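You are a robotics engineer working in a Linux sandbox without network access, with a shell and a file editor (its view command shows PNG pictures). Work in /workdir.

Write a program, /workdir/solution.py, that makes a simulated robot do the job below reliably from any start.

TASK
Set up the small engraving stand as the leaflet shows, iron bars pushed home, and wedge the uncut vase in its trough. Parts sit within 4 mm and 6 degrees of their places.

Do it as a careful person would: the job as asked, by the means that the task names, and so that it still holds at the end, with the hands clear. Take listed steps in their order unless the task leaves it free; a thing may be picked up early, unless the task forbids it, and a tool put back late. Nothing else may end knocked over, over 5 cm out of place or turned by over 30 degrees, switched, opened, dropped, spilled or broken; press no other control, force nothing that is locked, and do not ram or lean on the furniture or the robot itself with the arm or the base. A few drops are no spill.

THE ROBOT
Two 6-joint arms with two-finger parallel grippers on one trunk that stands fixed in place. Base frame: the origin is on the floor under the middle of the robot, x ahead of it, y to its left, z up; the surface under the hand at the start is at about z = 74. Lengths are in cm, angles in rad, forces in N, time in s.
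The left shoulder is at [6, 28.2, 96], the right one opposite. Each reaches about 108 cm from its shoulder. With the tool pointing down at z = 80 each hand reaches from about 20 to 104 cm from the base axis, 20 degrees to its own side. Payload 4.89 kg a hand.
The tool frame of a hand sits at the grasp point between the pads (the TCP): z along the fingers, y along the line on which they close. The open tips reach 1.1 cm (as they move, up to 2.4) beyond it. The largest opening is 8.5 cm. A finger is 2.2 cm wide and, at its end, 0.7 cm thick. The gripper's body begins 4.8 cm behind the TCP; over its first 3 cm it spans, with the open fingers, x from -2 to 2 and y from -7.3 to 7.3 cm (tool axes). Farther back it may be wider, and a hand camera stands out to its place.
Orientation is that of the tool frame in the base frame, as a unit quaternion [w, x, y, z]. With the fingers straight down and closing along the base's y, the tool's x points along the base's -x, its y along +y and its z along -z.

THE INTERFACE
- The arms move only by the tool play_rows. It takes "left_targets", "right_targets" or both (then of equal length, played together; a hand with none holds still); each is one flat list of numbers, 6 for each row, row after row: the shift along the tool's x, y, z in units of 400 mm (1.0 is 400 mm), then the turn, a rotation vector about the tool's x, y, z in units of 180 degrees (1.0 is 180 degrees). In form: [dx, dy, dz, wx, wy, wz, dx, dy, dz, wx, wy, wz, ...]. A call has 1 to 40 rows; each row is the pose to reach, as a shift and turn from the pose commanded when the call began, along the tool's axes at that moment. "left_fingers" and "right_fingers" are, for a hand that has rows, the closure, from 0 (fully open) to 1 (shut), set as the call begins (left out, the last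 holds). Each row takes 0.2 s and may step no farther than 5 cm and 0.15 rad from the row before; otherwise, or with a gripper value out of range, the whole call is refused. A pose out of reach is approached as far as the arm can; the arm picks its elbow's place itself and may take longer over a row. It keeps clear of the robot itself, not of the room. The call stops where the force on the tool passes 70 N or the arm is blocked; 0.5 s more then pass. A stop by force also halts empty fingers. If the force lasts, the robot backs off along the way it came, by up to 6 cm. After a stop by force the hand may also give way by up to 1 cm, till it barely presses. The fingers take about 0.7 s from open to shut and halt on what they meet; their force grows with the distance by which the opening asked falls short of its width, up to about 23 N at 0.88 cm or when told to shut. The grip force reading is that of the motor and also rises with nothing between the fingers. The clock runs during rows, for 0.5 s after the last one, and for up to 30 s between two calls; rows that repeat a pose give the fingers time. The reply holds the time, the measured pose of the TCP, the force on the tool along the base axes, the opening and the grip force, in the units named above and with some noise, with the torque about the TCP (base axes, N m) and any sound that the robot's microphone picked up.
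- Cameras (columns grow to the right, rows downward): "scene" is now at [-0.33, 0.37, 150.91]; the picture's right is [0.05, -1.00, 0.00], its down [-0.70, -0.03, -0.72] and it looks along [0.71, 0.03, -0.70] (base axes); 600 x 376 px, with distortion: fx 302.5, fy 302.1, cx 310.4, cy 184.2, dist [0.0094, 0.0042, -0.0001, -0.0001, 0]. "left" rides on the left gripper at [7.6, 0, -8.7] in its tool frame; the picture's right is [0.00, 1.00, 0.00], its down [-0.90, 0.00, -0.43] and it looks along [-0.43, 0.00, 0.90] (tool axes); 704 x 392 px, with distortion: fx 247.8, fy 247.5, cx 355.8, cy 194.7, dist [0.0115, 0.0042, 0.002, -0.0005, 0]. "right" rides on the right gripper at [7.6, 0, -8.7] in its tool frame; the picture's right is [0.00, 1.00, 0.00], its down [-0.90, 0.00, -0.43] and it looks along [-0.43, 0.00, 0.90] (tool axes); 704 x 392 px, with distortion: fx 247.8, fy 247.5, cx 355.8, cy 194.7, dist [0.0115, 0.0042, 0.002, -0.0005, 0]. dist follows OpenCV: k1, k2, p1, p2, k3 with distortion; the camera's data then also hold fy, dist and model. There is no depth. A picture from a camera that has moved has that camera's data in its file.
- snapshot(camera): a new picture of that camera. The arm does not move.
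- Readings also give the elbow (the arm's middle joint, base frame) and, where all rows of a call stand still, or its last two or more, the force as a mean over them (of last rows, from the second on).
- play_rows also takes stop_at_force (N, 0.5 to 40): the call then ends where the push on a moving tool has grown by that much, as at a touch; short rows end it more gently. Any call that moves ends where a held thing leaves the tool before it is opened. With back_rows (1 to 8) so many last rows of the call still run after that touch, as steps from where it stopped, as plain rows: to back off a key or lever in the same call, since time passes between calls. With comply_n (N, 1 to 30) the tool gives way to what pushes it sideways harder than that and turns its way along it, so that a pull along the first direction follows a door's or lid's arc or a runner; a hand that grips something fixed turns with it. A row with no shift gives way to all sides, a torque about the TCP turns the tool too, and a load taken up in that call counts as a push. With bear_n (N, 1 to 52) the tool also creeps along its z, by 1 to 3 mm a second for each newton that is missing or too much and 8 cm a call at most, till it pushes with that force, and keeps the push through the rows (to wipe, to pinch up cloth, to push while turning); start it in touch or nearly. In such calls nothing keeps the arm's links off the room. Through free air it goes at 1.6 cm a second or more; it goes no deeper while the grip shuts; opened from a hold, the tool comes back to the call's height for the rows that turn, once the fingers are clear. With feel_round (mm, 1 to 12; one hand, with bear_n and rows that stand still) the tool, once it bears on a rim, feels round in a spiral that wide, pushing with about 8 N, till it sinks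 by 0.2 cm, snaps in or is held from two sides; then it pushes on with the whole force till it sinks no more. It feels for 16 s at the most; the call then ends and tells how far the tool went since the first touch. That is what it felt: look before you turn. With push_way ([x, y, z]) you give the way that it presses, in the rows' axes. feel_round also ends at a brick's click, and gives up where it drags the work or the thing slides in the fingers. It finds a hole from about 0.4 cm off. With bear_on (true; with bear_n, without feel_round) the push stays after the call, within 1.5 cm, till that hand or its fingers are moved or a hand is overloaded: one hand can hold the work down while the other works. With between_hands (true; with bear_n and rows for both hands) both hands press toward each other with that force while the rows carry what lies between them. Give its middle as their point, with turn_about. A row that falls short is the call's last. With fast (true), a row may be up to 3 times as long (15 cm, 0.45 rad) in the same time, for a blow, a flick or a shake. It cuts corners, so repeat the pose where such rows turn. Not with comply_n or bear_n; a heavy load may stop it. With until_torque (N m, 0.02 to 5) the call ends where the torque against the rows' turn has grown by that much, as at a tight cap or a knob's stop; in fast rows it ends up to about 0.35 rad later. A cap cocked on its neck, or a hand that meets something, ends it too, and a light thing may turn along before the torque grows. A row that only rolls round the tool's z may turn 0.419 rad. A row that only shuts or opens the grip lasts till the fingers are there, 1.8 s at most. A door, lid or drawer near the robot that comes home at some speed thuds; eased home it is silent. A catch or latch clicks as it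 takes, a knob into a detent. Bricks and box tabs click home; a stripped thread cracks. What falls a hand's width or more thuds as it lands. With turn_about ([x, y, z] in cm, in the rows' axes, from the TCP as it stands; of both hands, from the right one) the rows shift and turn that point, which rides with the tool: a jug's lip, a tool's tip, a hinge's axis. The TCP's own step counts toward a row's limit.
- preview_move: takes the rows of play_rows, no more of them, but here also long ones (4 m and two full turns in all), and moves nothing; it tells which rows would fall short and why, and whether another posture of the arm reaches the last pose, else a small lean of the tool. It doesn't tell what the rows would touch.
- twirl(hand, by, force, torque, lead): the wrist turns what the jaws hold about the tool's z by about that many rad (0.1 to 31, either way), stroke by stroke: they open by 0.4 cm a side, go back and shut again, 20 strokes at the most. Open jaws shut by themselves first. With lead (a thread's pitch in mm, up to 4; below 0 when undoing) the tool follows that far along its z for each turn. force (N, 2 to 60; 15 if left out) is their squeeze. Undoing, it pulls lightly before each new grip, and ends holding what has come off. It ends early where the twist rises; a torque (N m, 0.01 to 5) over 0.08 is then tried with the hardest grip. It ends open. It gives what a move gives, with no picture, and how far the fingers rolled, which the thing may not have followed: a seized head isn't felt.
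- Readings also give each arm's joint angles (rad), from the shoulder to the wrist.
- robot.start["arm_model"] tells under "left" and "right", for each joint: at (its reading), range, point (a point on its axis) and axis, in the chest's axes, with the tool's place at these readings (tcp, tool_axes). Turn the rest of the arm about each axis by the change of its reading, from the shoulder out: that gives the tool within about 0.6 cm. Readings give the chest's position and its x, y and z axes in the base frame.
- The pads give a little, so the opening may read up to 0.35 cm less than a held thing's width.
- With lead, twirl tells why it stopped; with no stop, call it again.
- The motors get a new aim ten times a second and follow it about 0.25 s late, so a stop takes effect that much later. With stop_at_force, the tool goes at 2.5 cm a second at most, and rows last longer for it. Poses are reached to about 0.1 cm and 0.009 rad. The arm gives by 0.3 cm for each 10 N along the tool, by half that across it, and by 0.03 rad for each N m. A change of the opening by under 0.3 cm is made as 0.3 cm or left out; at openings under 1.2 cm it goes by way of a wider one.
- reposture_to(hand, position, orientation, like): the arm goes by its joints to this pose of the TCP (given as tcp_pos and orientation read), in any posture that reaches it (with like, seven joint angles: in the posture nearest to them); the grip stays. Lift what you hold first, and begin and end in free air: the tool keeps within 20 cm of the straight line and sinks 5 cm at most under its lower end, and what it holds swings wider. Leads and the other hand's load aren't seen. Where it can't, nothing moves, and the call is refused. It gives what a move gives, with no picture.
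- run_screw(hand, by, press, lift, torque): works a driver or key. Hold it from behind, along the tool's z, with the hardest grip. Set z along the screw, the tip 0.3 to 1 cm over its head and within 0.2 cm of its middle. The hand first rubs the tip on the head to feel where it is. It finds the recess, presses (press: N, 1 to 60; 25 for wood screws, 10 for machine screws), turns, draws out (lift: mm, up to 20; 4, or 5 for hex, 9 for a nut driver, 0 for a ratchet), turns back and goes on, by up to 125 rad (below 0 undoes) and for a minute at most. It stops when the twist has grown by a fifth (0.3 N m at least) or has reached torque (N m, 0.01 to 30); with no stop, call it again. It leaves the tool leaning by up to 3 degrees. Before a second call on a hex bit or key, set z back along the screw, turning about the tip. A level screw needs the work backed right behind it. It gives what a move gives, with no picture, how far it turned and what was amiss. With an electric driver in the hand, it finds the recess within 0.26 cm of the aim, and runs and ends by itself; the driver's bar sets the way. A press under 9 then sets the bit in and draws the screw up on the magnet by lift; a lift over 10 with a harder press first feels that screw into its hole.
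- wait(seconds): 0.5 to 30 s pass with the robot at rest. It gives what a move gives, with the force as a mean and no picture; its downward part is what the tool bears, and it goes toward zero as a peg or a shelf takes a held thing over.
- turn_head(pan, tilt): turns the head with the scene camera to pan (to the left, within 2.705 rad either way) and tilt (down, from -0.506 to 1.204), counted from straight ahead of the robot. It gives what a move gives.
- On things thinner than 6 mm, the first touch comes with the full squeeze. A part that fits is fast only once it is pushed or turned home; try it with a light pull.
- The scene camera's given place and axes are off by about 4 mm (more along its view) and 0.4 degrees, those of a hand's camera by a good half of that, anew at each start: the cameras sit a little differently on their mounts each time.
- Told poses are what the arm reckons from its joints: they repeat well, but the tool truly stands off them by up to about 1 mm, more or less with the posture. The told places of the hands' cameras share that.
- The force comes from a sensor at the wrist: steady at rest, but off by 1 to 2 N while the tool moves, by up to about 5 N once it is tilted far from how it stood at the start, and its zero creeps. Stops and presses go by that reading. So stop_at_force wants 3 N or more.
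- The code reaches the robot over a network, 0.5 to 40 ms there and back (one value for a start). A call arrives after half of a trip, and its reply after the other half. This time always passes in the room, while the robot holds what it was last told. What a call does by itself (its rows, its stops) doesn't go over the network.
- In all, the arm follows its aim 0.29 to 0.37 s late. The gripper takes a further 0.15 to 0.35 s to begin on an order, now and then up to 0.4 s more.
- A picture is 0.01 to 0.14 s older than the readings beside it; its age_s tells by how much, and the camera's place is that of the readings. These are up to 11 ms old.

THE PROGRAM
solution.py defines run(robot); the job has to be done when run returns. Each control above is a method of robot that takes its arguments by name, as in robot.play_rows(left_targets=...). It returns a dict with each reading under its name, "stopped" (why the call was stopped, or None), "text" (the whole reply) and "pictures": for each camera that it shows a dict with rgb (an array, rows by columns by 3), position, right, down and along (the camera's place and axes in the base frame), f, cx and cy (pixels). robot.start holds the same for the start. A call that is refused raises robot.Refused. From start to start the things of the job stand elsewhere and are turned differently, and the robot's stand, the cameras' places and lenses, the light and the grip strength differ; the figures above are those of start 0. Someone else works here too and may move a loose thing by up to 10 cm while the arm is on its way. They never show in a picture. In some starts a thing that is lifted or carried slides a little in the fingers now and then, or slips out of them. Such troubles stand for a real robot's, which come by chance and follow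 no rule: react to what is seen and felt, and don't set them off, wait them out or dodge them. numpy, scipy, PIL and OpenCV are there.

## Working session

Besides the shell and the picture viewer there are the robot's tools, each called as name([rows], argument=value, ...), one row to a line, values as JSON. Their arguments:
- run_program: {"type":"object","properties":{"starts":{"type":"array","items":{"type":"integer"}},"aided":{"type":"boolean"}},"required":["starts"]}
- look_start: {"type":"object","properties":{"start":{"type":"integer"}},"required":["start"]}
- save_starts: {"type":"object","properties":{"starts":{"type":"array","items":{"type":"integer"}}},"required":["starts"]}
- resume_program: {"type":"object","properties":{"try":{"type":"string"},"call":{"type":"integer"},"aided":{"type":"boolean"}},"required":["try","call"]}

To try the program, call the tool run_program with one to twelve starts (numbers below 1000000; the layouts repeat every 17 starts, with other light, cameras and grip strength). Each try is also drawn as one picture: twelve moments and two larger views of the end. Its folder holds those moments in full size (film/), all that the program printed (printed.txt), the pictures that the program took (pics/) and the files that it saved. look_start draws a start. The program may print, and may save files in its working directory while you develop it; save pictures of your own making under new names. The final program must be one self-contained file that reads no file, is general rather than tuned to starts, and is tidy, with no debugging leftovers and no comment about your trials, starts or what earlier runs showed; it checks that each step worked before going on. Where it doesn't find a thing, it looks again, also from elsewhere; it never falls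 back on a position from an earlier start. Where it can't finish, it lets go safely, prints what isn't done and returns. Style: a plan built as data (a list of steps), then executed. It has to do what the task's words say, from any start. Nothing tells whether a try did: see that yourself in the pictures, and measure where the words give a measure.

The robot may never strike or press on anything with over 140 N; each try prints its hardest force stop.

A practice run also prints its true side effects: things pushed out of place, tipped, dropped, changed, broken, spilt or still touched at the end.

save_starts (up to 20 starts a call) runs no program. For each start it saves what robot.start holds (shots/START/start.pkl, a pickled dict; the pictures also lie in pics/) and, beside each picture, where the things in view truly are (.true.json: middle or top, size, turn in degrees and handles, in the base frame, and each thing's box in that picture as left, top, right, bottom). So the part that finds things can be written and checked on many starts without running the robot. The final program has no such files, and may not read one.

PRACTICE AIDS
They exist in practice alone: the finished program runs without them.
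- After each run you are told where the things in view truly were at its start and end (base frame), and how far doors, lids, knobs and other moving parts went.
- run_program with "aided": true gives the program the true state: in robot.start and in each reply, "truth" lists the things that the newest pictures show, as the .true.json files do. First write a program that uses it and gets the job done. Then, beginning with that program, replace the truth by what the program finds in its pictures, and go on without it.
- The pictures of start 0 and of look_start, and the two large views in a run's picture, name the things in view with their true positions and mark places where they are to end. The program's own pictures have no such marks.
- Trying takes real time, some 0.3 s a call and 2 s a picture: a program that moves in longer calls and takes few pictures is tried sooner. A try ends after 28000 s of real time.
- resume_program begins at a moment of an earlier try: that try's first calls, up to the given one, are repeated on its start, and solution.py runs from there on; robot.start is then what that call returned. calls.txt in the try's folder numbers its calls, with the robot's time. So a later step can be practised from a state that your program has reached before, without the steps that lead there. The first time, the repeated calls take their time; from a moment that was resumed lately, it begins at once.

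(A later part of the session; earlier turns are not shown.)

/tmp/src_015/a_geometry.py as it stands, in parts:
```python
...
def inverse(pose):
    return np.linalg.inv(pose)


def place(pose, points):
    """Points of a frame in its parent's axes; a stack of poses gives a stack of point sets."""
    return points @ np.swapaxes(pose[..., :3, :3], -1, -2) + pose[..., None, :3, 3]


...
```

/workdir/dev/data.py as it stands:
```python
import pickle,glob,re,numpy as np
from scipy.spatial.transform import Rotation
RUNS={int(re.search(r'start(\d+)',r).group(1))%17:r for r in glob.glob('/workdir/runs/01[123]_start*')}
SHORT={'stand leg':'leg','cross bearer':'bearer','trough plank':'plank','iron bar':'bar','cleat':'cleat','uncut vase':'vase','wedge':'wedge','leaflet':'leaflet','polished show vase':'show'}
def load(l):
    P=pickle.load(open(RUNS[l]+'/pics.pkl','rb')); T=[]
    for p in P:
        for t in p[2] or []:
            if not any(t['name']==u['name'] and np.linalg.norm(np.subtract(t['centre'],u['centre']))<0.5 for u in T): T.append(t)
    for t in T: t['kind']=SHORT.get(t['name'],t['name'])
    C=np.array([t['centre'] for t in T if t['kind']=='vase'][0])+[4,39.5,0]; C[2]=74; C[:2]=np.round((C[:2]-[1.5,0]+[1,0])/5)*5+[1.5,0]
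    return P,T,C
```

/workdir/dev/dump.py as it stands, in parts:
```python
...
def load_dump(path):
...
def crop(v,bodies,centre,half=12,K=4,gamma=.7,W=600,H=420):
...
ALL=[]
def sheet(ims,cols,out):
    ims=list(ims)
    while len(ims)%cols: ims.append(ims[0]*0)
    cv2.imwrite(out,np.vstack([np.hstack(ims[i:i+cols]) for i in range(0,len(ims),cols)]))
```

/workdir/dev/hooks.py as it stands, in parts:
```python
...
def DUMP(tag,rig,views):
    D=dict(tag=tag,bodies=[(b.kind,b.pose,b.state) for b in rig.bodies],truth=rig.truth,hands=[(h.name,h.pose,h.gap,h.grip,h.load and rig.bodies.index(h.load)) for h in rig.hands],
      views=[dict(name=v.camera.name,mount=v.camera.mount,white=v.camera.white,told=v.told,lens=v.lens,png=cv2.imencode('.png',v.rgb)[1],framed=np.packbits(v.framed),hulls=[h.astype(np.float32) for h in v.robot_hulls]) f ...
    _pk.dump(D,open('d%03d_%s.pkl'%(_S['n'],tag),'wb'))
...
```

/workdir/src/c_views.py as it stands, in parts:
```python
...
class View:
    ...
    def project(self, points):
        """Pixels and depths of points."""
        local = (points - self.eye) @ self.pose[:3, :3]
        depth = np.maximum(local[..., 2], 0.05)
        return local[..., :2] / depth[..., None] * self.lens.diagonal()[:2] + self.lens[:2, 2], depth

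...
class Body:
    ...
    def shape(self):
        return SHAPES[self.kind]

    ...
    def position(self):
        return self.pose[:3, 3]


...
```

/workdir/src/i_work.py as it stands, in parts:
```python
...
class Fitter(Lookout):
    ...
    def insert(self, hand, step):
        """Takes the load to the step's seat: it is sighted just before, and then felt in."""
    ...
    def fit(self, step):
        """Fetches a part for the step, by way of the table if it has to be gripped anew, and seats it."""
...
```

```bash
cd /workdir && awk '/^\[.*\] wedge /{f=1} f' runs/017_start54/log.txt | grep -v "      v " | sed 's/  */ /g' | cut -c1-170 | head -100; cat > /tmp/v.py <<'E'
import sys;sys.path.insert(0,'/workdir/dev')
from dump import *
import dump
ims=[]
for f in ['runs/017_start53/d138_sight.pkl','runs/017_start53/d146_sight.pkl']:
    D,V,B=load_dump(f); dump.ALL[:]=B
    w=[b for b in B if b.kind=='wedge'][0]; p=[b for b in B if b.kind in('plank','vase')]
    for v in V:
        ims.append(crop(v,[w]+p,w.position-3*Z,half=7,W=700,H=560))
sheet(ims,2,'/tmp/a.png')
E
OMP_NUM_THREADS=1 python /tmp/v.py
```

```text
[104 899|113] wedge right cost 5.2 from [ 58.5 -67.1 75.4] tilt 40 -> 50 w 2.8 open 4.8 at [-0.4 0. 3.4]
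[105 906|113] hover wedge moved 0.18
[105 906|113] shown wedge 0.88 0.80 err[ 0.11 0.05 -0.01]
[105 914|113] gripped gap 2.79 of 2.80 [-0.04 0.02 -0.03] [ 1.2 0.3 -1.2 -0.09 0.29 -0.08] False
[105 924|113] carried [ 3.8 -1.3 -0.5 0.13 0.36 -0.47]
[105 931|114] watch True [-19.03 -0.32 9.65]
[107 931|114] sight 1 [ 0.11 -0.03 -0.34] [-1.3 -0.4 -0. ] ['err[-0.07 0.04 -0.05]']
[107 931|114] shown wedge 0.75 0.51 err[ 0.12 -0.03 -0.23]
[107 938|114] touched, left 1.38 [ 3.7 -1.7 -0.1 0.03 0.25 -0.39]
[107 940|114] touched, left 1.40 [ 4.5 -1.3 0.2 -0.06 0.25 -0.4 ]
[107 940|114] insert wedge (0, 0) left [-0.08 0.08 -1.4 ] [ 4.5 -1.3 0.2 -0.06 0.25 -0.4 ]
[109 943|114] sight 1 [ 0.08 -0.05 -0.05] [ 0. -0.4 0.6] ['err[-0.08 0.03 -0.05]']
[109 943|114] shown wedge 0.75 0.52 err[-0.07 0.01 -0.09]
[109 950|114] touched, left 1.52 [ 3.6 -1. 0.4 0.06 0.34 -0.44]
[109 951|114] touched, left 1.54 [ 3.5 -1.3 0.8 0.01 0.33 -0.43]
[109 951|114] insert wedge (0, 0) left [-0.02 0. -1.53] [ 3.5 -1.3 0.8 0.01 0.33 -0.43]
[111 955|115] sight 1 [ 0.09 0.02 -0.08] [ 0.3 -0.7 -0.1] ['err[-0.09 0.03 -0.05]']
[111 955|115] shown wedge 0.75 0.52 err[ 0.26 0.04 -0.35]
[111 962|115] touched, left 1.46 [ 3.1 -1.2 0.4 0.04 0.28 -0.39]
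[111 963|115] touched, left 1.46 [ 3.5 -1. 0.5 0.01 0.28 -0.41]
[111 963|115] insert wedge (0.25, 0) left [-0.02 -0. -1.47] [ 3.5 -1. 0.5 0.01 0.28 -0.41]
[113 967|115] sight 1 [0.04 0.01 0.02] [ 0.3 -0.1 -0.1] ['err[-0.08 0.03 -0.05]']
[113 967|115] shown wedge 0.74 0.54 err[ 0.3 0.05 -0.42]
[113 974|115] touched, left 1.43 [ 3.6 -1.1 0.1 0.04 0.31 -0.43]
[113 976|115] touched, left 1.44 [ 3.7 -0.8 0.3 0.02 0.3 -0.43]
[113 976|115] insert wedge (-0.25, 0) left [ 0.02 0.07 -1.45] [ 3.7 -0.8 0.3 0.02 0.3 -0.43]
[115 979|115] sight 1 [ 0.04 -0.02 -0.09] [-0.1 -0.2 -0.1] ['err[-0.08 0.03 -0.05]']
[115 979|115] shown wedge 0.77 0.53 err[ 0.35 -0.06 -0.48]
[115 986|115] touched, left 1.23 [ 3.7 -2.3 0.1 -0.06 0.21 -0.35]
[115 988|115] touched, left 1.19 [ 3. -1.6 0.2 0. 0.23 -0.36]
[115 988|115] insert wedge (0, 0.25) left [-0.08 0.05 -1.19] [ 3. -1.6 0.2 0. 0.23 -0.36]
[117 991|116] sight 1 [ 0.09 -0.04 -0.03] [-0.3 -0.1 0.2] ['err[-0.09 0.02 -0.05]']
[117 991|116] shown wedge 0.78 0.55 err[ 0.38 -0.01 -0.55]
[119 993|116] sight 1 [0.03 0.01 0.02] [-0. 0. 0.1] ['err[-0.09 0.02 -0.05]']
[119 993|116] shown wedge 0.75 0.52 err[ 0.41 -0.06 -0.48]
[119 1001|116] touched, left 1.36 [ 3.3 -1.5 -0.4 0.07 0.3 -0.41]
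[119 1003|116] insert wedge (0, -0.25) left [ 0.04 0.06 -0.21] [ 2.4 -1.2 4.2 0.02 0.35 -0.39]
[119 1006|116] opened [ 3.2 -1.2 -0.4 0.09 0.31 -0.41]
[121 1010|116] in place wedge [-0.36 0.06 0.16] [ 0.5 -1.6 0.1]
[121 1010|116] shown wedge 0.02 0.03 err[ 0.26 1.23 -4.12]
[121 1010|116] TROUBLE Moved('the wedge did not stay in its place') 
[136 1080|123] in place vase [0.09 0.35 0.02] [-0.6 -0.4 -0.3]
[136 1080|123] shown vase 0.68 0.27 err[-0. 0.11 -0.04]
[136 1080|124] in place cleat [ 0.19 0.26 -0.01] [-1.3 -0.2 -0.9]
[136 1080|124] shown cleat 0.89 0.46 err[-0.01 0.03 -0.05]
[136 1080|125] in place right bar [-0.35 0.02 0.04] [0.1 0.7 0. ]
[136 1080|125] shown bar 0.70 0.32 err[-0.15 0.1 0. ]
[136 1080|126] in place left bar [-0.06 0.02 0.06] [-0. 0.2 -0.3]
[136 1080|126] shown bar 0.70 0.33 err[0.02 0.09 0.04]
[136 1080|127] in place vase [ 0.03 0.18 -0. ] [-0.5 -0.2 -0.3]
[136 1080|127] shown vase 0.68 0.27 err[ 0. 0.11 -0.04]
[136 1080|127] survey 15 base [ 71.47 -14.92 73.96] [('wedge', 'err[0.07 0.15 0. ]')]
[136 1099|127] push right bar pushed 0.44 of 0.33 [-3.4 0. 0.9 0.02 -0.05 -0.01]
[151 1168|130] shown wedge 0.85 0.49 err[0.09 0.13 0. ]
[151 1168|131] in place vase [-0.02 0.18 0.09] [0. 0. 0.2]
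[151 1168|131] shown vase 0.68 0.27 err[-0.04 0.1 0.05]
[151 1168|131] in place cleat [0.11 0.1 0.04] [-1.2 -0.3 -1.1]
[151 1168|132] shown cleat 0.85 0.49 err[-0.04 0.02 0. ]
[151 1168|132] in place right bar [-0.05 0. 0.1 ] [ 0.5 0.2 -0.2]
[151 1168|133] shown bar 0.69 0.37 err[-0.06 0.07 0.06]
[151 1168|133] in place left bar [-0.07 -0.01 0.09] [-0.1 0. -0.4]
[151 1168|134] shown bar 0.73 0.37 err[-0.01 0.07 0.05]
[151 1168|134] survey 15 base [ 71.47 -14.92 73.96] [('wedge', 'err[0.09 0.13 0. ]')]
[151 1168|134] wedge right cost 9.7 from [ 86.6 -35.2 75.4] tilt 30 -> 60 w 2.7 open 4.7 at [-0. 0.3 3.8]
[152 1179|134] hover wedge moved 0.10
[152 1179|134] shown wedge 0.94 0.84 err[0.09 0.22 0. ]
[152 1187|134] gripped gap 2.79 of 2.70 [-0. 0.01 -0.01] [-1.8 0.3 0.8 -0.1 -0.17 -0.1 ] False
[152 1196|135] carried [ 2.3 -1.5 1.4 0.09 0.45 0.22]
[152 1204|135] watch True [ 9.53 16.32 9.64]
[154 1204|135] sight 1 [0.06 0.04 0.18] [-0.2 0.5 0.2] ['err[-0.01 0.04 -0.05]']
[154 1204|135] shown wedge 0.81 0.61 err[0.1 0.05 0.06]
[154 1212|135] insert wedge (0, 0) left [ 0.02 0.05 -0.13] [ 2.8 -2.4 4.4 0.06 0.44 0.21]
[154 1215|135] opened [ 2.7 -1.5 2. 0.09 0.48 0.22]
[156 1219|135] in place wedge [ 0.14 -0.05 0.29] [-0.1 0.9 -0.5]
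[156 1219|135] shown wedge 0.83 0.68 err[0.22 0.14 0.24]
[156 1219|135] TROUBLE Moved('the wedge did not stay in its place') 
[171 1289|138] shown wedge 0.80 0.59 err[0.07 0.14 0.1 ]
[171 1289|139] in place vase [0.05 0.21 0.02] [-0.7 -0.1 -0.2]
[171 1289|139] shown vase 0.67 0.29 err[ 0.04 0.1 -0.03]
[171 1289|139] in place cleat [0.09 0.17 0.04] [-1.4 0.1 -1. ]
[171 1289|140] shown cleat 0.88 0.44 err[-0.02 0.06 -0. ]
[171 1289|140] in place right bar [-0. 0.01 0.05] [ 0. 0.5 -0.1]
[171 1289|140] shown bar 0.69 0.34 err[-0.01 0.09 0.02]
[171 1289|141] in place left bar [-0.03 0.02 0.04] [-0. 0.4 -0.4]
[171 1289|142] shown bar 0.67 0.37 err[0.04 0.09 0.01]
[171 1289|142] in place wedge [-0.04 -0.13 0.12] [-0. 0.2 -0.7]
[171 1289|142] shown wedge 0.81 0.59 err[0.07 0.1 0.07]
[171 1289|142] survey 15 base [ 71.49 -14.92 73.96] []
[186 1354|144] in place wedge [-0.03 -0.12 0.12] [ 0.4 -0.1 -0.5]
[186 1354|145] shown wedge 0.84 0.49 err[0.08 0.1 0.07]
[186 1354|146] in place vase [0.03 0.13 0. ] [-0.7 -0. -0.2]
[186 1354|146] shown vase 0.68 0.26 err[ 0.02 0.06 -0.04]
[186 1354|147] in place cleat [ 0.12 0.1 -0. ] [-1.3 -0.2 -0.9]
[186 1354|147] shown cleat 0.88 0.46 err[-0. 0.03 -0.04]
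[186 1354|148] in place right bar [-0.01 0.01 0.09] [ 0.2 0.4 -0. ]
[186 1354|148] shown bar 0.70 0.33 err[-0.01 0.09 0.05]
[186 1354|149] in place left bar [-0.05 0.01 0.06] [-0. 0.4 -0.3]
[186 1354|149] shown bar 0.70 0.33 err[0.03 0.09 0.02]
[186 1354|149] survey 15 base [ 71.49 -14.92 73.96] []
```

View /tmp/a.png

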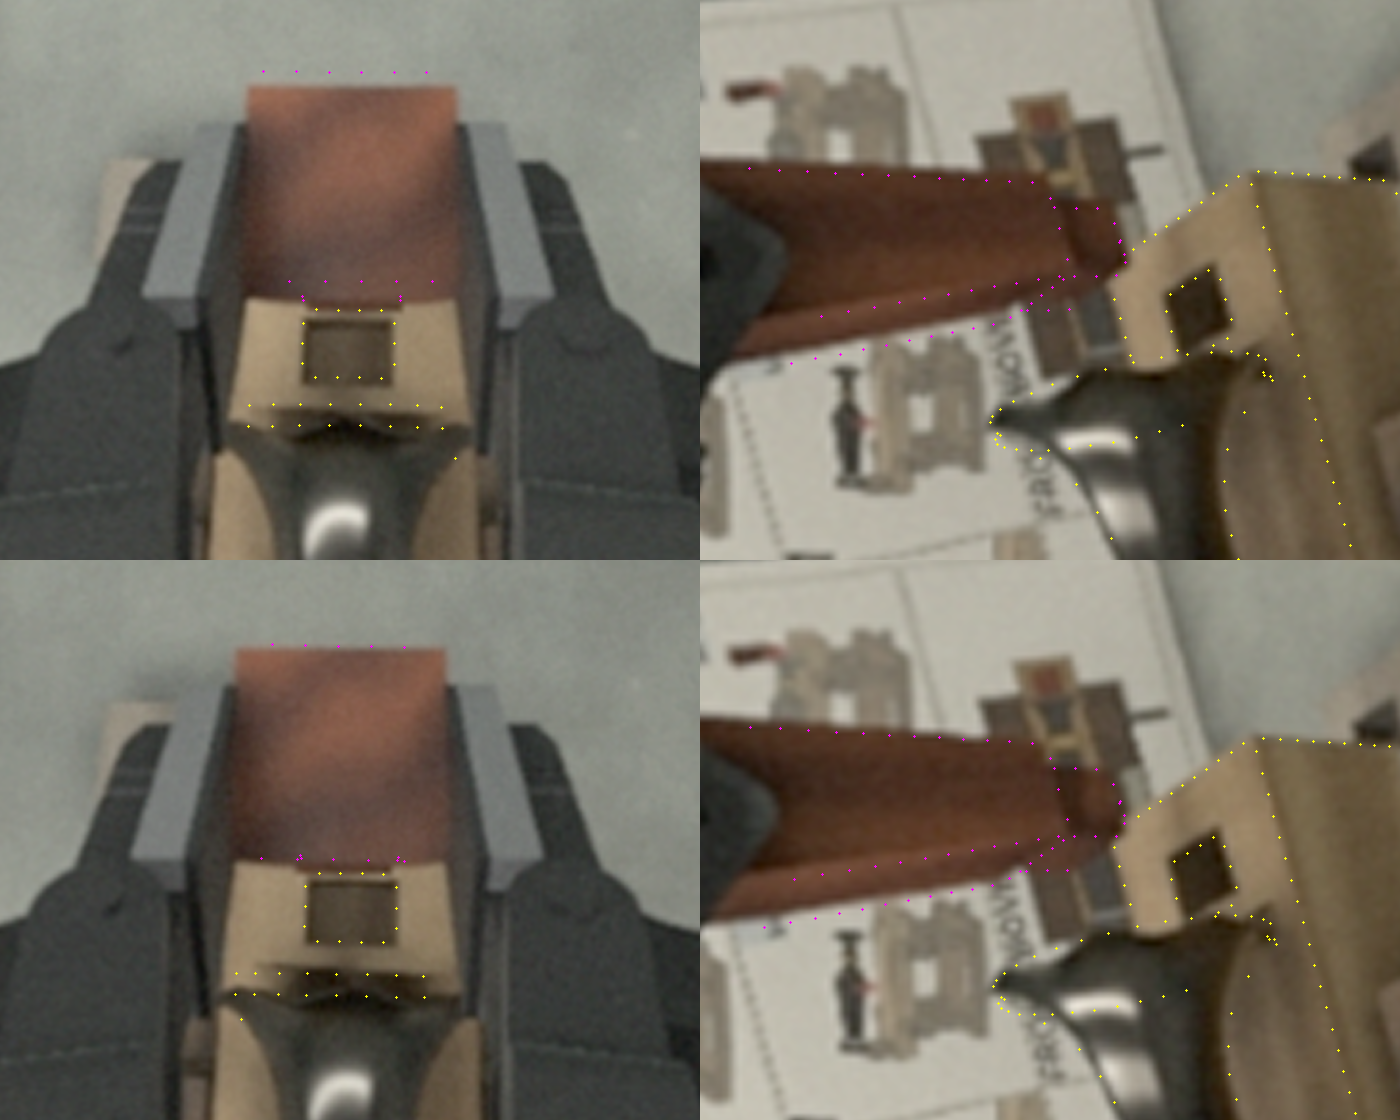

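```bash
cd /workdir && for d in runs/015_* runs/017_*; do echo "== $d"; awk '/^\[[^]]*\] wedge (left|right) cost/{f=1;n=0} f{n++; print} /opened|TROUBLE/{f=0}' $d/log.txt | grep -E "wedge (left|right)|sight|touched|insert|watch" | sed 's/^\[[^]]*\] *//; s/  */ /g; s/\[ /[/g; s/ \]/]/g' | sed -E "s/\['err.*//; s/(touched, left [0-9.]+).*/\1/; s/(insert wedge [^[]*\[[^]]*\]).*/\1/; s/ w 2.. open ...//; s/ cost [0-9.]+ from \[[^]]*\]//" | head -7 | tr '\n' ';' ; echo; done
```

```text
== runs/015_start34
wedge left tilt 50 -> 40 at [-0.3 0. 2.6];watch True [-17.88 -6.71 9.63];sight 1 [-0.06 0.01 -0.1] [-0.1 0.5 0.3] ;insert wedge (0, 0) left 0.05 [-0.9 -1.8 6.7 -0.25 0.05 0.04];
== runs/015_start36
wedge right tilt 40 -> 50 at [-0.4 0. 3.4];watch True [-14.48 12.03 9.59];sight 1 [-0.02 0.11 -0.25] [-0.7 -0.1 -0.] ;insert wedge (0, 0) left 1.61 [0.5 -1.9 0.1 -0.22 0.06 -0.01];sight 1 [-0.02 -0.01 -0.03] [-0.2 -0.4 -0.3] ;insert wedge (0, 0) left 1.74 [-0.2 -2. 0.7 -0.22 0.07 0.02];sight 1 [-0. 0.03 -0.16] [0.6 0. -0.1] ;
== runs/015_start37
wedge right tilt 40 -> 50 at [-0.4 0. 3.4];watch True [-18.93 -0.24 9.84];sight 1 [0.06 -0.03 -0.3] [-0.8 -0.5 0.6] ;insert wedge (0, 0) left 1.41 [0.1 -2.5 4.9 0.59 -0.08 0.05];sight 1 [0.01 -0.03 0.] [0.1 -0.3 0.1] ;insert wedge (0, 0) left 1.48 [-1.1 -2.6 5. 0.69 -0.13 0.14];sight 1 [0. -0.02 0.02] [-0.2 -0.2 0.] ;
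== runs/015_start38
wedge right tilt 40 -> 50 at [-0.4 0. 3.4];wedge right tilt 42 -> 40 at [-0.4 0. 2.5];watch True [14.49 11.85 9.69];sight 1 [0.03 -0.01 -0.09] [-1. 0.1 0.1] ;insert wedge (0, 0) left 0.13 [2.8 0. 2.8 -0.21 0.32 0.25];
== runs/015_start39
wedge right tilt 40 -> 50 at [-0.4 0. 3.4];watch True [-17.93 6.28 9.52];sight 1 [-0.03 0.08 -0.03] [-1.2 -0.3 -0.6] ;insert wedge (0, 0) left 0.04 [-0.1 -1.9 1.1 0.1 0.03 -0.05];
== runs/015_start41
wedge right tilt 40 -> 50 at [-0.4 0. 3.4];watch True [-14.37 -12.5 9.64];sight 1 [0.08 0.17 -0.32] [0.4 -0.5 -0.1] ;insert wedge (0, 0) left -0.12 [1.3 -4.8 3.1 0.71 0.09 -0.13];
== runs/015_start42

== runs/015_start43
wedge left tilt 40 -> 50 at [-0.4 0. 3.4];wedge left tilt 40 -> 50 at [-0.4 0. 3.4];watch True [-17.93 -6.86 9.49];sight 1 [-0. -0.03 -0.11] [-0. 0.1 0.5] ;insert wedge (0, 0) left -0.00 [0. -0.9 7.1 -0.18 0.17 0.];
== runs/015_start44
wedge left tilt 40 -> 50 at [-0.4 0. 3.4];watch True [-17.9 -6.69 9.56];sight 1 [0.1 0.02 0.06] [-0.1 0.1 1.] ;insert wedge (0, 0) left 0.04 [-2.9 -0.3 7. -0.23 -0.08 0.27];
== runs/015_start45

== runs/015_start46
wedge left tilt 40 -> 50 at [-0.4 0. 3.4];watch True [-17.8 -6.84 9.59];sight 1 [0.03 0.01 -0.17] [-0.5 0.5 0.5] ;insert wedge (0, 0) left 0.03 [-2.4 -0.9 4.6 -0.38 -0.2 0.27];
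== runs/015_start47

== runs/017_start48
wedge right tilt 40 -> 50 at [-0.4 0. 3.4];watch True [-19.66 16.06 12.59];sight 1 [-0.03 0.01 0.06] [-1.9 -0.3 -0.] ;touched, left 1.73;touched, left 1.68;insert wedge (0, 0) left [-0.07 0.11 -1.69];sight 1 [0.02 -0. -0.04] [-0.1 -0.1 -0.1] ;
== runs/017_start49
wedge left tilt 40 -> 50 at [-0.4 0. 3.4];watch True [-17.85 -6.8 9.6];sight 1 [-0.07 0.1 0.08] [-0.4 -0. 0.2] ;touched, left 1.55;insert wedge (0, 0) left [0.03 0.02 -0.09];
== runs/017_start50

== runs/017_start51
wedge left tilt 40 -> 50 at [-0.4 0. 3.4];watch True [-17.9 -6.67 9.72];sight 1 [-0.01 0.09 -0.17] [0. -0.3 0.] ;touched, left 1.47;touched, left 1.48;insert wedge (0, 0) left [-0.03 0.04 -1.48];sight 1 [-0.02 0.01 0.02] [-0.1 0.2 0.1] ;
== runs/017_start52
wedge right tilt 40 -> 50 at [-0.4 0. 3.4];watch True [-14.56 -12.47 9.74];sight 1 [0.07 0.1 -0.27] [-0.2 -0.1 0.1] ;insert wedge (0, 0) left [-0.06 0.05 0.04];
== runs/017_start53
wedge right tilt 40 -> 50 at [-0.4 0. 3.4];watch True [-23.72 8.46 12.52];sight 1 [-0.01 -0.11 -0.16] [-3.1 -0.4 -0.4] ;touched, left 1.72;touched, left 1.72;insert wedge (0, 0) left [-0.02 0.04 -1.72];sight 1 [-0.04 0.04 0.02] [0.6 -0. -0.] ;
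== runs/017_start54
wedge right tilt 40 -> 50 at [-0.4 0. 3.4];watch True [-19.03 -0.32 9.65];sight 1 [0.11 -0.03 -0.34] [-1.3 -0.4 -0.] ;touched, left 1.38;touched, left 1.40;insert wedge (0, 0) left [-0.08 0.08 -1.4];sight 1 [0.08 -0.05 -0.05] [0. -0.4 0.6] ;
== runs/017_start55
wedge right tilt 40 -> 50 at [-0.4 0. 3.4];wedge right tilt 30 -> 60 at [-0.4 0. 3.4];watch True [-23.75 8.51 12.63];sight 1 [-0.09 0.09 -0.14] [-1. 0.2 -0.3] ;insert wedge (0, 0) left [0.02 0.1 -0.02];
== runs/017_start56
wedge right tilt 40 -> 50 at [-0.4 0. 3.4];watch True [-19.18 -0.29 9.41];sight 1 [-0.08 0.22 -0.13] [-0.3 0.3 -0.1] ;insert wedge (0, 0) left [-0.03 0.04 -0.01];
== runs/017_start57
wedge right tilt 40 -> 50 at [-0.4 0. 3.4];watch True [-19.11 -0.25 9.59];sight 1 [-0.01 0.11 -0.21] [-0.4 -0.5 -0.1] ;insert wedge (0, 0) left [-0. 0.07 -0.08];
== runs/017_start58
wedge right tilt 40 -> 50 at [-0.4 0. 3.4];watch True [-14.55 -12.48 9.22];sight 1 [0.11 0.1 -0.17] [-0.3 -0.4 0.2] ;touched, left 1.45;insert wedge (0, 0) left [0.02 -0.01 -0.08];
== runs/017_start59
wedge right tilt 40 -> 50 at [-0.4 0. 3.4];wedge left tilt 40 -> 50 at [-0.4 0. 3.4];watch True [-17.9 -6.82 9.56];sight 1 [0.06 0.03 0.11] [-1. 0. 0.4] ;touched, left 1.46;insert wedge (0, 0) left [0. 0.01 -0.06];
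```

```bash
cd /workdir && python - <<'E'
import json,glob
for f in sorted(glob.glob('shots/1/pics/*scene*.true.json'))[:1]:
    for t in json.load(open(f)):
        if isinstance(t,dict): print({k:v for k,v in t.items() if k!='box'})
E
cat > /tmp/v.py <<'E'
import sys,glob;sys.path.insert(0,'/workdir/dev')
from dump import *
import dump
ims=[]
for r in (54,56,57):
    for f in sorted(glob.glob(f'runs/017_start{r}/d*_sight.pkl')):
        D,V,B=load_dump(f)
        w=[b for b in B if b.kind=='wedge' and b.state=='held']
        if not w or w[0].position[2]<90: continue
        w=w[0]; dump.ALL[:]=B; p=[b for b in B if b.kind in('plank',)]
        v=V[1]
        # rectify onto the plane of the wedge's near side face
        side=np.sign(place(inverse(w.pose),v.eye[None])[0][1])
        for yy in (1.4,1.0):
            S=70; xs=np.arange(-3,3,1/S); zs=np.arange(5,-7,-1/S)
            P=np.stack([xs[None].repeat(len(zs),0),np.full((len(zs),len(xs)),side*yy),zs[:,None].repeat(len(xs),1)],-1)
            u=v.project(place(w.pose,P.reshape(-1,3)))[0].reshape(len(zs),len(xs),2).astype(np.float32)
            im=cv2.remap((255*(v.rgb[:,:,::-1]/255.)**.6).astype(np.uint8),u[...,0],u[...,1],cv2.INTER_CUBIC)
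            def px(x,z): return (int((x+3)*S),int((5-z)*S))
            poly=[(-1.4,4.4),(1.4,4.4),(0.4,-2.6),(-1.4,-2.6)] if yy==1.4 else [(-1.1,-2.6),(0.3,-2.6),(0.3,-4.15),(0.05,-4.4),(-.85,-4.4),(-1.1,-4.15)]
            for q in poly: cv2.drawMarker(im,px(*q),(0,255,255),cv2.MARKER_CROSS,9,1)
            ims.append(im[:, 50:-70])
        print(f); break
sheet(ims,6,'/tmp/a.png')
E
OMP_NUM_THREADS=1 python /tmp/v.py
```

```text
runs/017_start54/d107_sight.pkl
runs/017_start56/d143_sight.pkl
runs/017_start57/d134_sight.pkl
```

View /tmp/a.png

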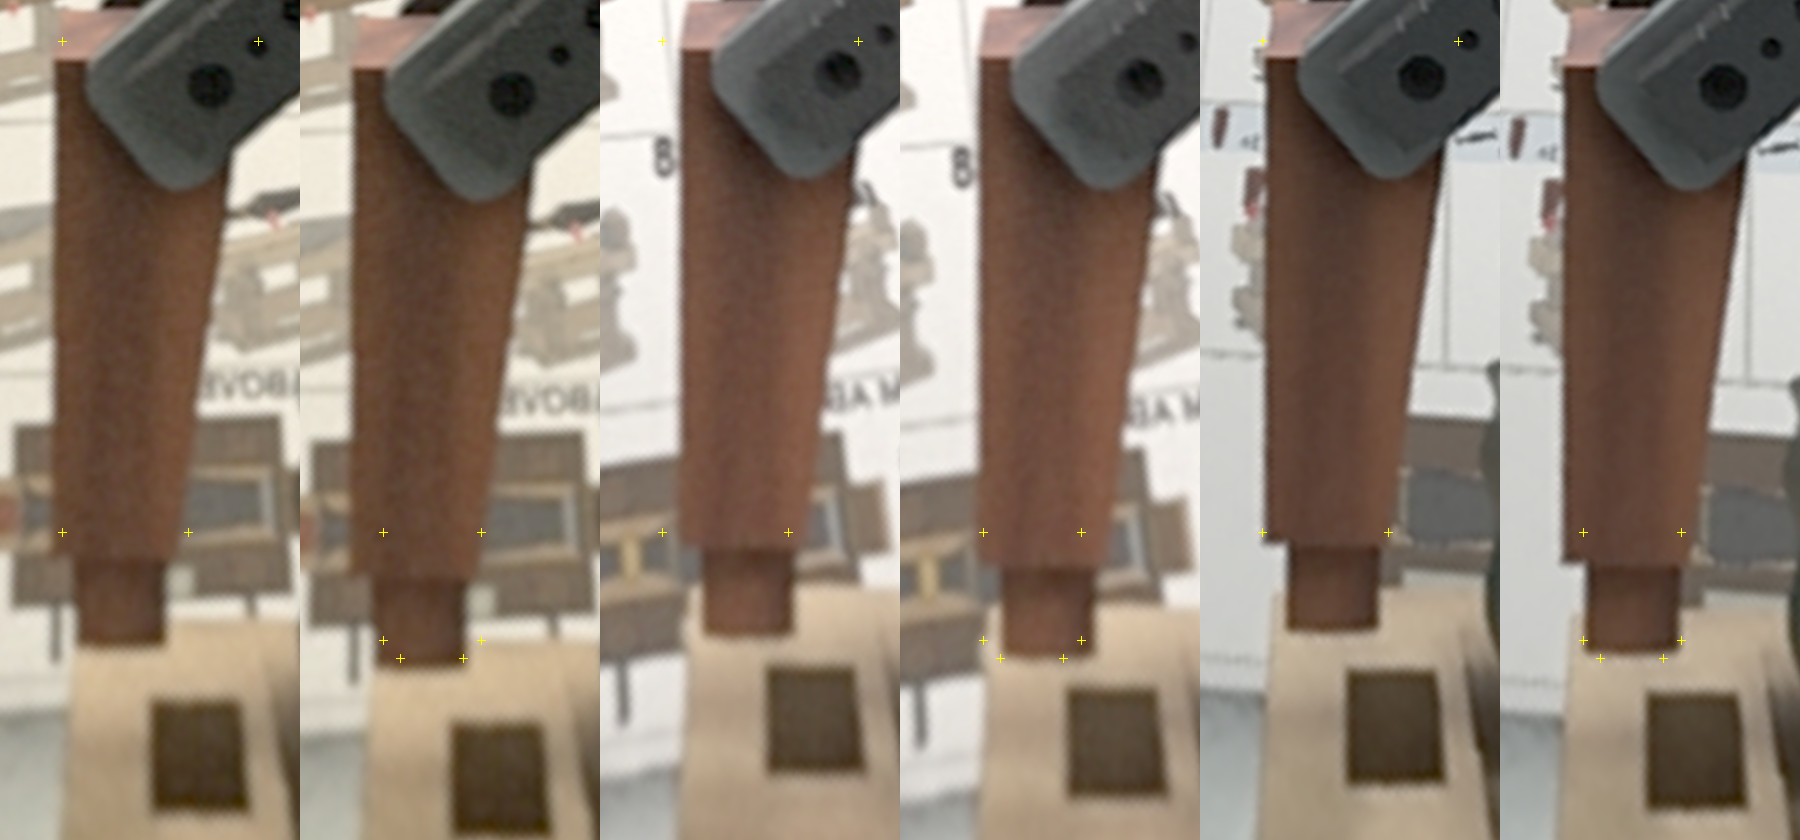

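```bash
cd /workdir && f=$(ls shots/1/pics/*true.json | head -1); python -c "
import json,sys
d=json.load(open('$f'))
print(type(d), d if not isinstance(d,(list,dict)) else '')
for t in (d if isinstance(d,list) else d.get('things',d.values())): print(str(t)[:260])
" | head -30
```

```text
<class 'dict'> 
{'name': 'stand leg', 'centre': [49.4, 28.2, 79.6], 'size': [2.8, 2.8, 11.2], 'yaw': 132.0, 'tilt': 0, 'foot_top_z': [74.0, 85.2], 'box': [358, 79, 397, 122]}
{'name': 'stand leg', 'centre': [73.2, -24.5, 79.6], 'size': [2.8, 2.8, 11.2], 'yaw': -50.0, 'tilt': 0, 'foot_top_z': [74.0, 85.2], 'box': [-14, 238, 64, 296]}
{'name': 'stand leg', 'centre': [59.8, 27.0, 79.6], 'size': [2.8, 2.8, 11.2], 'yaw': 157.0, 'tilt': 0, 'foot_top_z': [74.0, 85.2], 'box': [349, 162, 380, 212]}
{'name': 'stand leg', 'centre': [78.4, 24.3, 79.6], 'size': [2.8, 2.8, 11.2], 'yaw': 23.0, 'tilt': 0, 'foot_top_z': [74.0, 85.2], 'box': [331, 263, 356, 324]}
{'name': 'cross bearer', 'centre': [75.3, -7.1, 76.7], 'size': [3.2, 12.4, 5.4], 'yaw': -12.0, 'tilt': 0, 'foot_top_z': [74.0, 79.4], 'box': [97, 238, 205, 289]}
{'name': 'cross bearer', 'centre': [46.8, -24.1, 76.7], 'size': [3.2, 12.4, 5.4], 'yaw': -53.0, 'tilt': 0, 'foot_top_z': [74.0, 79.4]}
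{'name': 'trough plank', 'centre': [61.6, -41.5, 76.1], 'size': [31.2, 5.6, 4.2], 'yaw': 0.0, 'tilt': 0, 'foot_top_z': [74.0, 78.2]}
{'name': 'iron bar', 'centre': [52.8, 21.6, 76.0], 'size': [1.6, 17.5, 1.6], 'yaw': -90.0, 'tilt': 0, 'foot_top_z': [75.2, 76.8], 'box': [314, 46, 329, 187]}
{'name': 'iron bar', 'centre': [49.9, 11.4, 74.9], 'size': [1.6, 17.5, 1.6], 'yaw': -39.0, 'tilt': 1, 'foot_top_z': [73.9, 75.9], 'box': [175, 47, 301, 144]}
{'name': 'cleat', 'centre': [50.4, -15.5, 77.3], 'size': [2.4, 4.8, 6.6], 'yaw': 94.0, 'tilt': 0, 'foot_top_z': [74.0, 80.6], 'box': [-13, 79, 46, 128]}
{'name': 'uncut vase', 'centre': [57.5, -49.5, 77.9], 'size': [5.9, 5.9, 24.1], 'yaw': -90.0, 'tilt': 90, 'foot_top_z': [74.9, 80.9]}
{'name': 'wedge', 'centre': [51.9, -32.2, 75.4], 'size': [2.8, 2.8, 8.8], 'yaw': -178.0, 'tilt': 90, 'foot_top_z': [74.0, 76.8]}
{'name': 'leaflet', 'centre': [94.7, -11.9, 87.3], 'size': [42.0, 19.3, 26.5], 'yaw': -101.0, 'tilt': 0, 'foot_top_z': [74.0, 100.5], 'box': [-20, 278, 279, 404]}
```

```bash
cd /workdir
ls runs/017_start53 | grep -v "^d[0-9]"; wc -l runs/017_start53/calls.txt; awk '$0 ~ /11[3-9][0-9]\.[0-9]/' runs/017_start53/calls.txt | cut -c1-260 | head -40
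```

```text
calls.txt
film
film.png
log.txt
pics
printed.txt
solution.py
531 runs/017_start53/calls.txt
488 1130.9 s play_rows
489 1135.4 s play_rows
490 1136.8 s play_rows
491 1142.4 s play_rows
492 1146.0 s play_rows
493 1147.9 s play_rows
494 1151.5 s play_rows
495 1152.6 s play_rows
496 1156.0 s play_rows
497 1159.3 s play_rows
498 1162.6 s play_rows
499 1165.9 s play_rows
500 1169.3 s play_rows
501 1172.6 s play_rows
502 1175.9 s play_rows
503 1179.2 s play_rows
504 1181.5 s play_rows
505 1184.8 s play_rows
506 1188.1 s play_rows
507 1191.4 s play_rows
508 1194.8 s play_rows
509 1198.2 s play_rows
```

```bash
cd /workdir && cat runs/017_start53/printed.txt | tail -15; ls runs/017_start53/film; cat > /tmp/v.py <<'E'
import cv2,glob,numpy as np
fs=sorted(glob.glob('/workdir/runs/017_start53/film/*'))
print(fs[-3:]); ims=[cv2.imread(f) for f in fs[-2:]]
print([i.shape for i in ims])
h=min(i.shape[0] for i in ims)
cv2.imwrite('/tmp/a.png',np.hstack([cv2.resize(i,None,fx=h/i.shape[0],fy=h/i.shape[0]) for i in ims]))
E
python /tmp/v.py
```

```text
Trouble: the fingers met something on their way to the wedge
Trouble: the leg slipped out of the fingers
Trouble: the wedge does not go in
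Trouble: there is no clear way for the right hand
Trouble: there is no clear way for the right hand
Trouble: there is no clear way for the right hand
Trouble: there is no clear way for the right hand
Trouble: there is no clear way for the right hand
Trouble: there is no clear way for the right hand
Trouble: there is no clear way for the right hand
Trouble: there is no clear way for the right hand
Not done: wedge
00_0s.png
01_30s.png
02_60s.png
03_134s.png
04_221s.png
05_316s.png
06_393s.png
07_545s.png
08_756s.png
09_994s.png
10_1104s.png
11_1235s.png
['/workdir/runs/017_start53/film/09_994s.png', '/workdir/runs/017_start53/film/10_1104s.png', '/workdir/runs/017_start53/film/11_1235s.png']
[(400, 640, 3), (400, 640, 3)]
```

View /workdir/runs/017_start53/film.png

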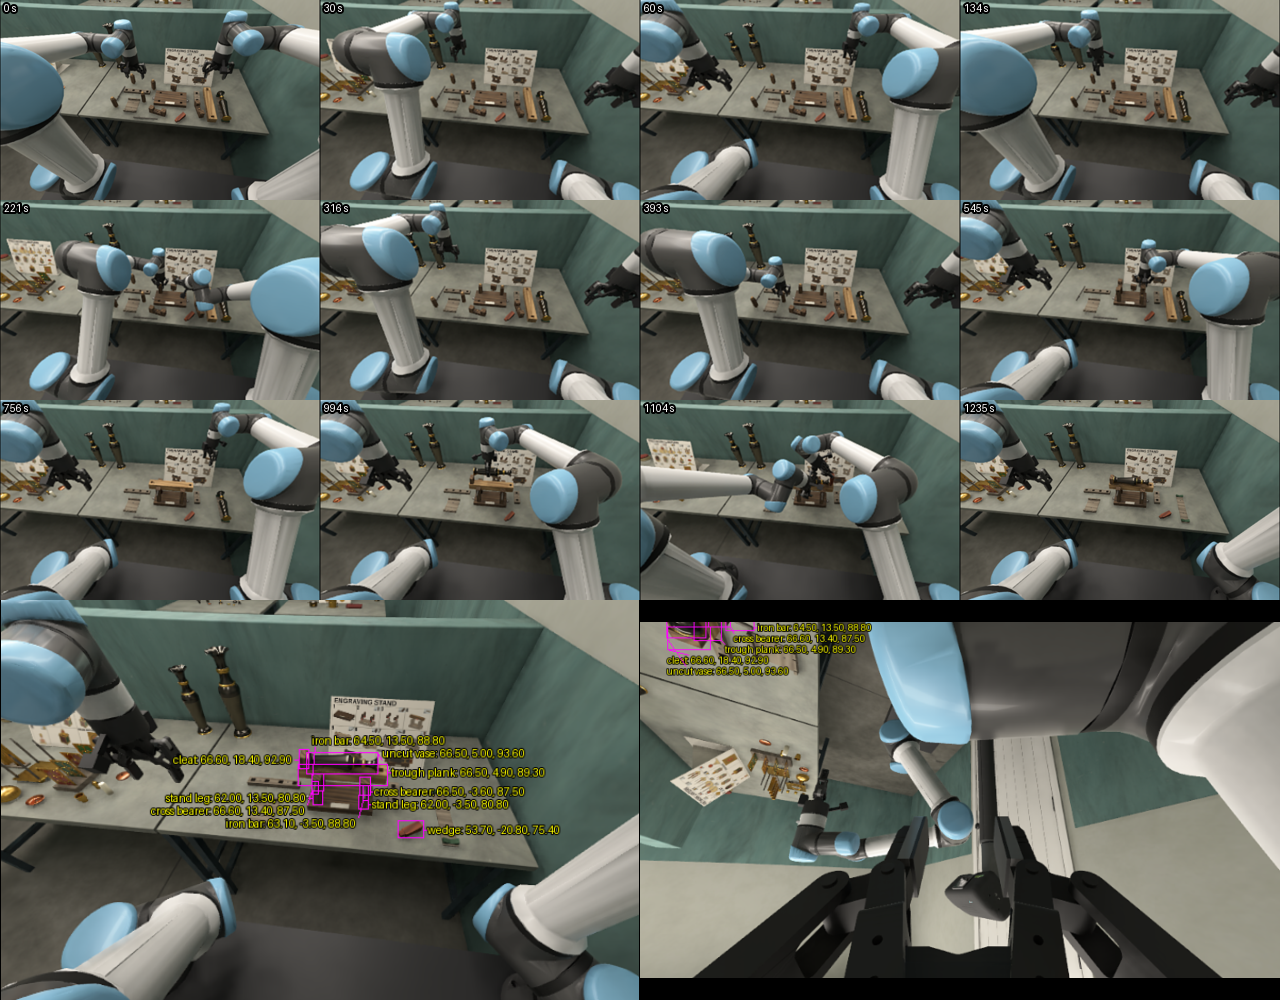

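```bash
cd /workdir && cat dev/fake.py dev/lib.py
```

```text
# kinematic dry run of the planner on the found layouts
exec(open('/workdir/dev/lib.py').read()); exec(open('/workdir/dev/hooks.py').read())
import pickle
QUIET='-q' in sys.argv
def LOG(*a):
    if not a[0].startswith('  ') or (not QUIET and a[0].strip() in('watch',)): print(' ','%.0f'%time.process_time(),*a,flush=True)
DUMP=lambda *a:0
if QUIET:
    def DESCRIBE(m):
        a=lambda t:round(float(np.degrees(np.arccos(-t[2,2].clip(-1,1)))))
        return '%s%.1f(%d>%d%s)'%(m.hand.name[0].upper(),m.cost,a(m.part.pose@m.twin@m.grip),a(m.goal@m.grip),'n' if m.opening<m.width+1.5 else '')
    def LOG(*a):
        if not a[0].startswith('  '): print(a[0].split()[-1][:3],*a[1:],end=' ',flush=True)
        elif a[0].strip()=='watch' and not a[1]: print('NOWATCH',end=' ')

class Fake:
    Refused=KeyError
    def __init__(s,start): s.start=start; s.r=dict(start); s.A={h:Arm(h,start) for h in('left','right')}; s.rows=0; s.calls=0
    def play_rows(s,**k):
        h='left' if 'left_targets' in k else 'right'; R=np.reshape(k[h+'_targets'],(-1,6)); s.rows+=len(R); s.calls+=1
        rel=make_pose(Rotation.from_rotvec(R[:,3:]*np.pi).as_matrix(),R[:,:3]*40); P=np.r_[[np.eye(4)],rel]
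        for a,b in zip(P,P[1:]): d=apart(a,b); assert d[0]<5 and d[1]<8.59,d
        T=tp(s.r,h)@rel; q=s.A[h].joints(T)
        if np.isnan(q).any(): print('   UNREACHABLE rows',h,np.isnan(q[:,0]).sum()); q=np.nan_to_num(q)
        T=T[-1]; s.r[h+'_tcp_pos']=T[:3,3]; s.r[h+'_orientation']=np.roll(Rotation.from_matrix(T[:3,:3]).as_quat(),1); s.r[h+'_joint angles']=np.insert(q[-1],2,0)
        if h+'_fingers' in k: s.r[h+'_finger_gap']=max(8.5*(1-k[h+'_fingers']),s.w)
        s.r['stopped']=None; s.r.setdefault('left_wrist_torque',[0]*3); return s.r
snap=adjust=refine=lambda *a,**k:None
shown=lambda *a:True
def dry(l,edit=None):
    t0=time.process_time();P,T,C=load(l); robot=Fake(P[0][3]|{'pictures':{c:p for c,p,_,_ in P[:3]}}); robot.w=0
    plan=make_plan(); f=Fitter(robot,plan); f.look=lambda c:None; f.busy=None
    B=pickle.load(open(f'/tmp/found{l}.pkl','rb')); 
    f.bodies=[Body(k,shift(*C) if k in FIXTURES+('base',) else p,'loose' if k in PARTS else 'fixed') for k,p in B]; f.base=f.bodies[0]
    for b in f.loose(): settle(b,f.bodies)
    if edit: edit(f)
    take=f.take
    def t(m): robot.w=m.width; take(m); robot.w=0
    f.take=t; let=f.let_go
    def lg(h,pose,state):
        b=let(h,pose,state)
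        if state=='loose': b.pose=moved(b.pose,(TABLE-lowest(b))*Z)
        return b
    f.let_go=lg
    def ip(step,views):
        if not step.slides: step.part.pose=f.seat(step)
        return True
    f.in_place=ip
    def sv():
        for s in plan:
            if s.part: s.part.pose=f.seat(s)
    f.survey=sv
    print(l,end=': ')
    for h in f.hands: f.park(h)
    try:
        for n in range(20):
            step=next((s for s in plan if not f.done(s)),None)
            if not step: break
            f.work()
    except Trouble as e: print('  TROUBLE',step.name,e)
    print('  cpu %.0f'%(time.process_time()-t0))
if __name__=='__main__':
    for l in [int(a) for a in sys.argv[1:] if a[0]!='-'] or range(17): dry(l)
import sys,glob,time;sys.path.insert(0,'/workdir/dev')
for _f in sorted(glob.glob('/workdir/src/[a-y]_*.py')): exec(compile(open(_f).read(),_f,'exec'))
from data import load,RUNS
from rect import tile
np.set_printoptions(suppress=True,precision=2,linewidth=200)
def tp(r,h):
    q=r[h+'_orientation']; return make_pose(Rotation.from_quat([*q[1:],q[0]]).as_matrix(),r[h+'_tcp_pos'])
BALL=unit(np.array([p for p in itertools.product((-1,0,1),repeat=3) if any(p)],float))*1.08
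def mkview(c,p,r,A):
    hulls=[]
    for h in('left','right'):
        T=tp(r,h); hulls+=list(place(T,np.array(finger_blocks(r[h+'_finger_gap'])+PALM)))
        if h!=c:
            B=np.r_[np.c_[place(T,HAND_BALLS[:,:3]),HAND_BALLS[:,3]],A[h].balls(np.delete(r[h+'_joint angles'],2))]
            hulls+=[b[:3]+b[3]*BALL for b in B]
    return View(A['cams'][c],p,hulls)
def views(l):
    P,T,C=load(l); A={h:Arm(h,P[0][3]) for h in('left','right')}
    A['cams']={c:Camera(c) for c in('left','right','scene')}
    V=[mkview(c,p,r,A) for c,p,t,r in P]; balance(V)
    return V,T,C
def draw(v,bodies,K=2,gamma=.7,box=None):
    im=cv2.resize((255*(v.rgb[:,:,::-1]/255.)**gamma).astype(np.uint8),None,fx=K,fy=K,interpolation=cv2.INTER_CUBIC)
    m=cv2.resize(v.clear.astype(np.uint8),None,fx=K,fy=K,interpolation=0)==0; im[m]=im[m]//2+np.uint8([60,0,0])
    for k,T in bodies:
        p,t,a,c=SHAPES[k].outline(place(inverse(T),v.eye[None])[0]); u,d=v.project(place(T,p))
        for x,cc in zip(((u+.5)*K-.5).clip(-9,9999),c): cv2.circle(im,np.round(x).astype(int).tolist(),1 if K>2 else 0,(0,255,255) if cc else (255,255,0),-1)
    return im
def truthbodies(T,C):
    B=[(k,shift(*C)) for k in('base','leg rack','small rack','tray','cradle')]
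    for t in T:
        k=t['kind']
        if k in('leg','bearer','plank','cleat') and t['tilt']==0: 
            dy={'bearer':90 if 0 else 0}.get(k,0); B.append((k,shift(*t['centre'])@turn(Z,t['yaw']+dy)))
        if k=='vase': B.append((k,shift(*t['centre'])@turn(Y,90)))
        if k=='leaflet': B.append((k,shift(*t['centre'][:2],74)@turn(Z,t['yaw']+90)))
        if k=='wedge': B.append((k,shift(*t['centre'])@turn(Z,t['yaw']+180)@turn(Y,-90)))
        if k=='bar': B.append((k,shift(*t['centre'])@turn(Z,t['yaw'])@turn(X,-90)))
    return B
```

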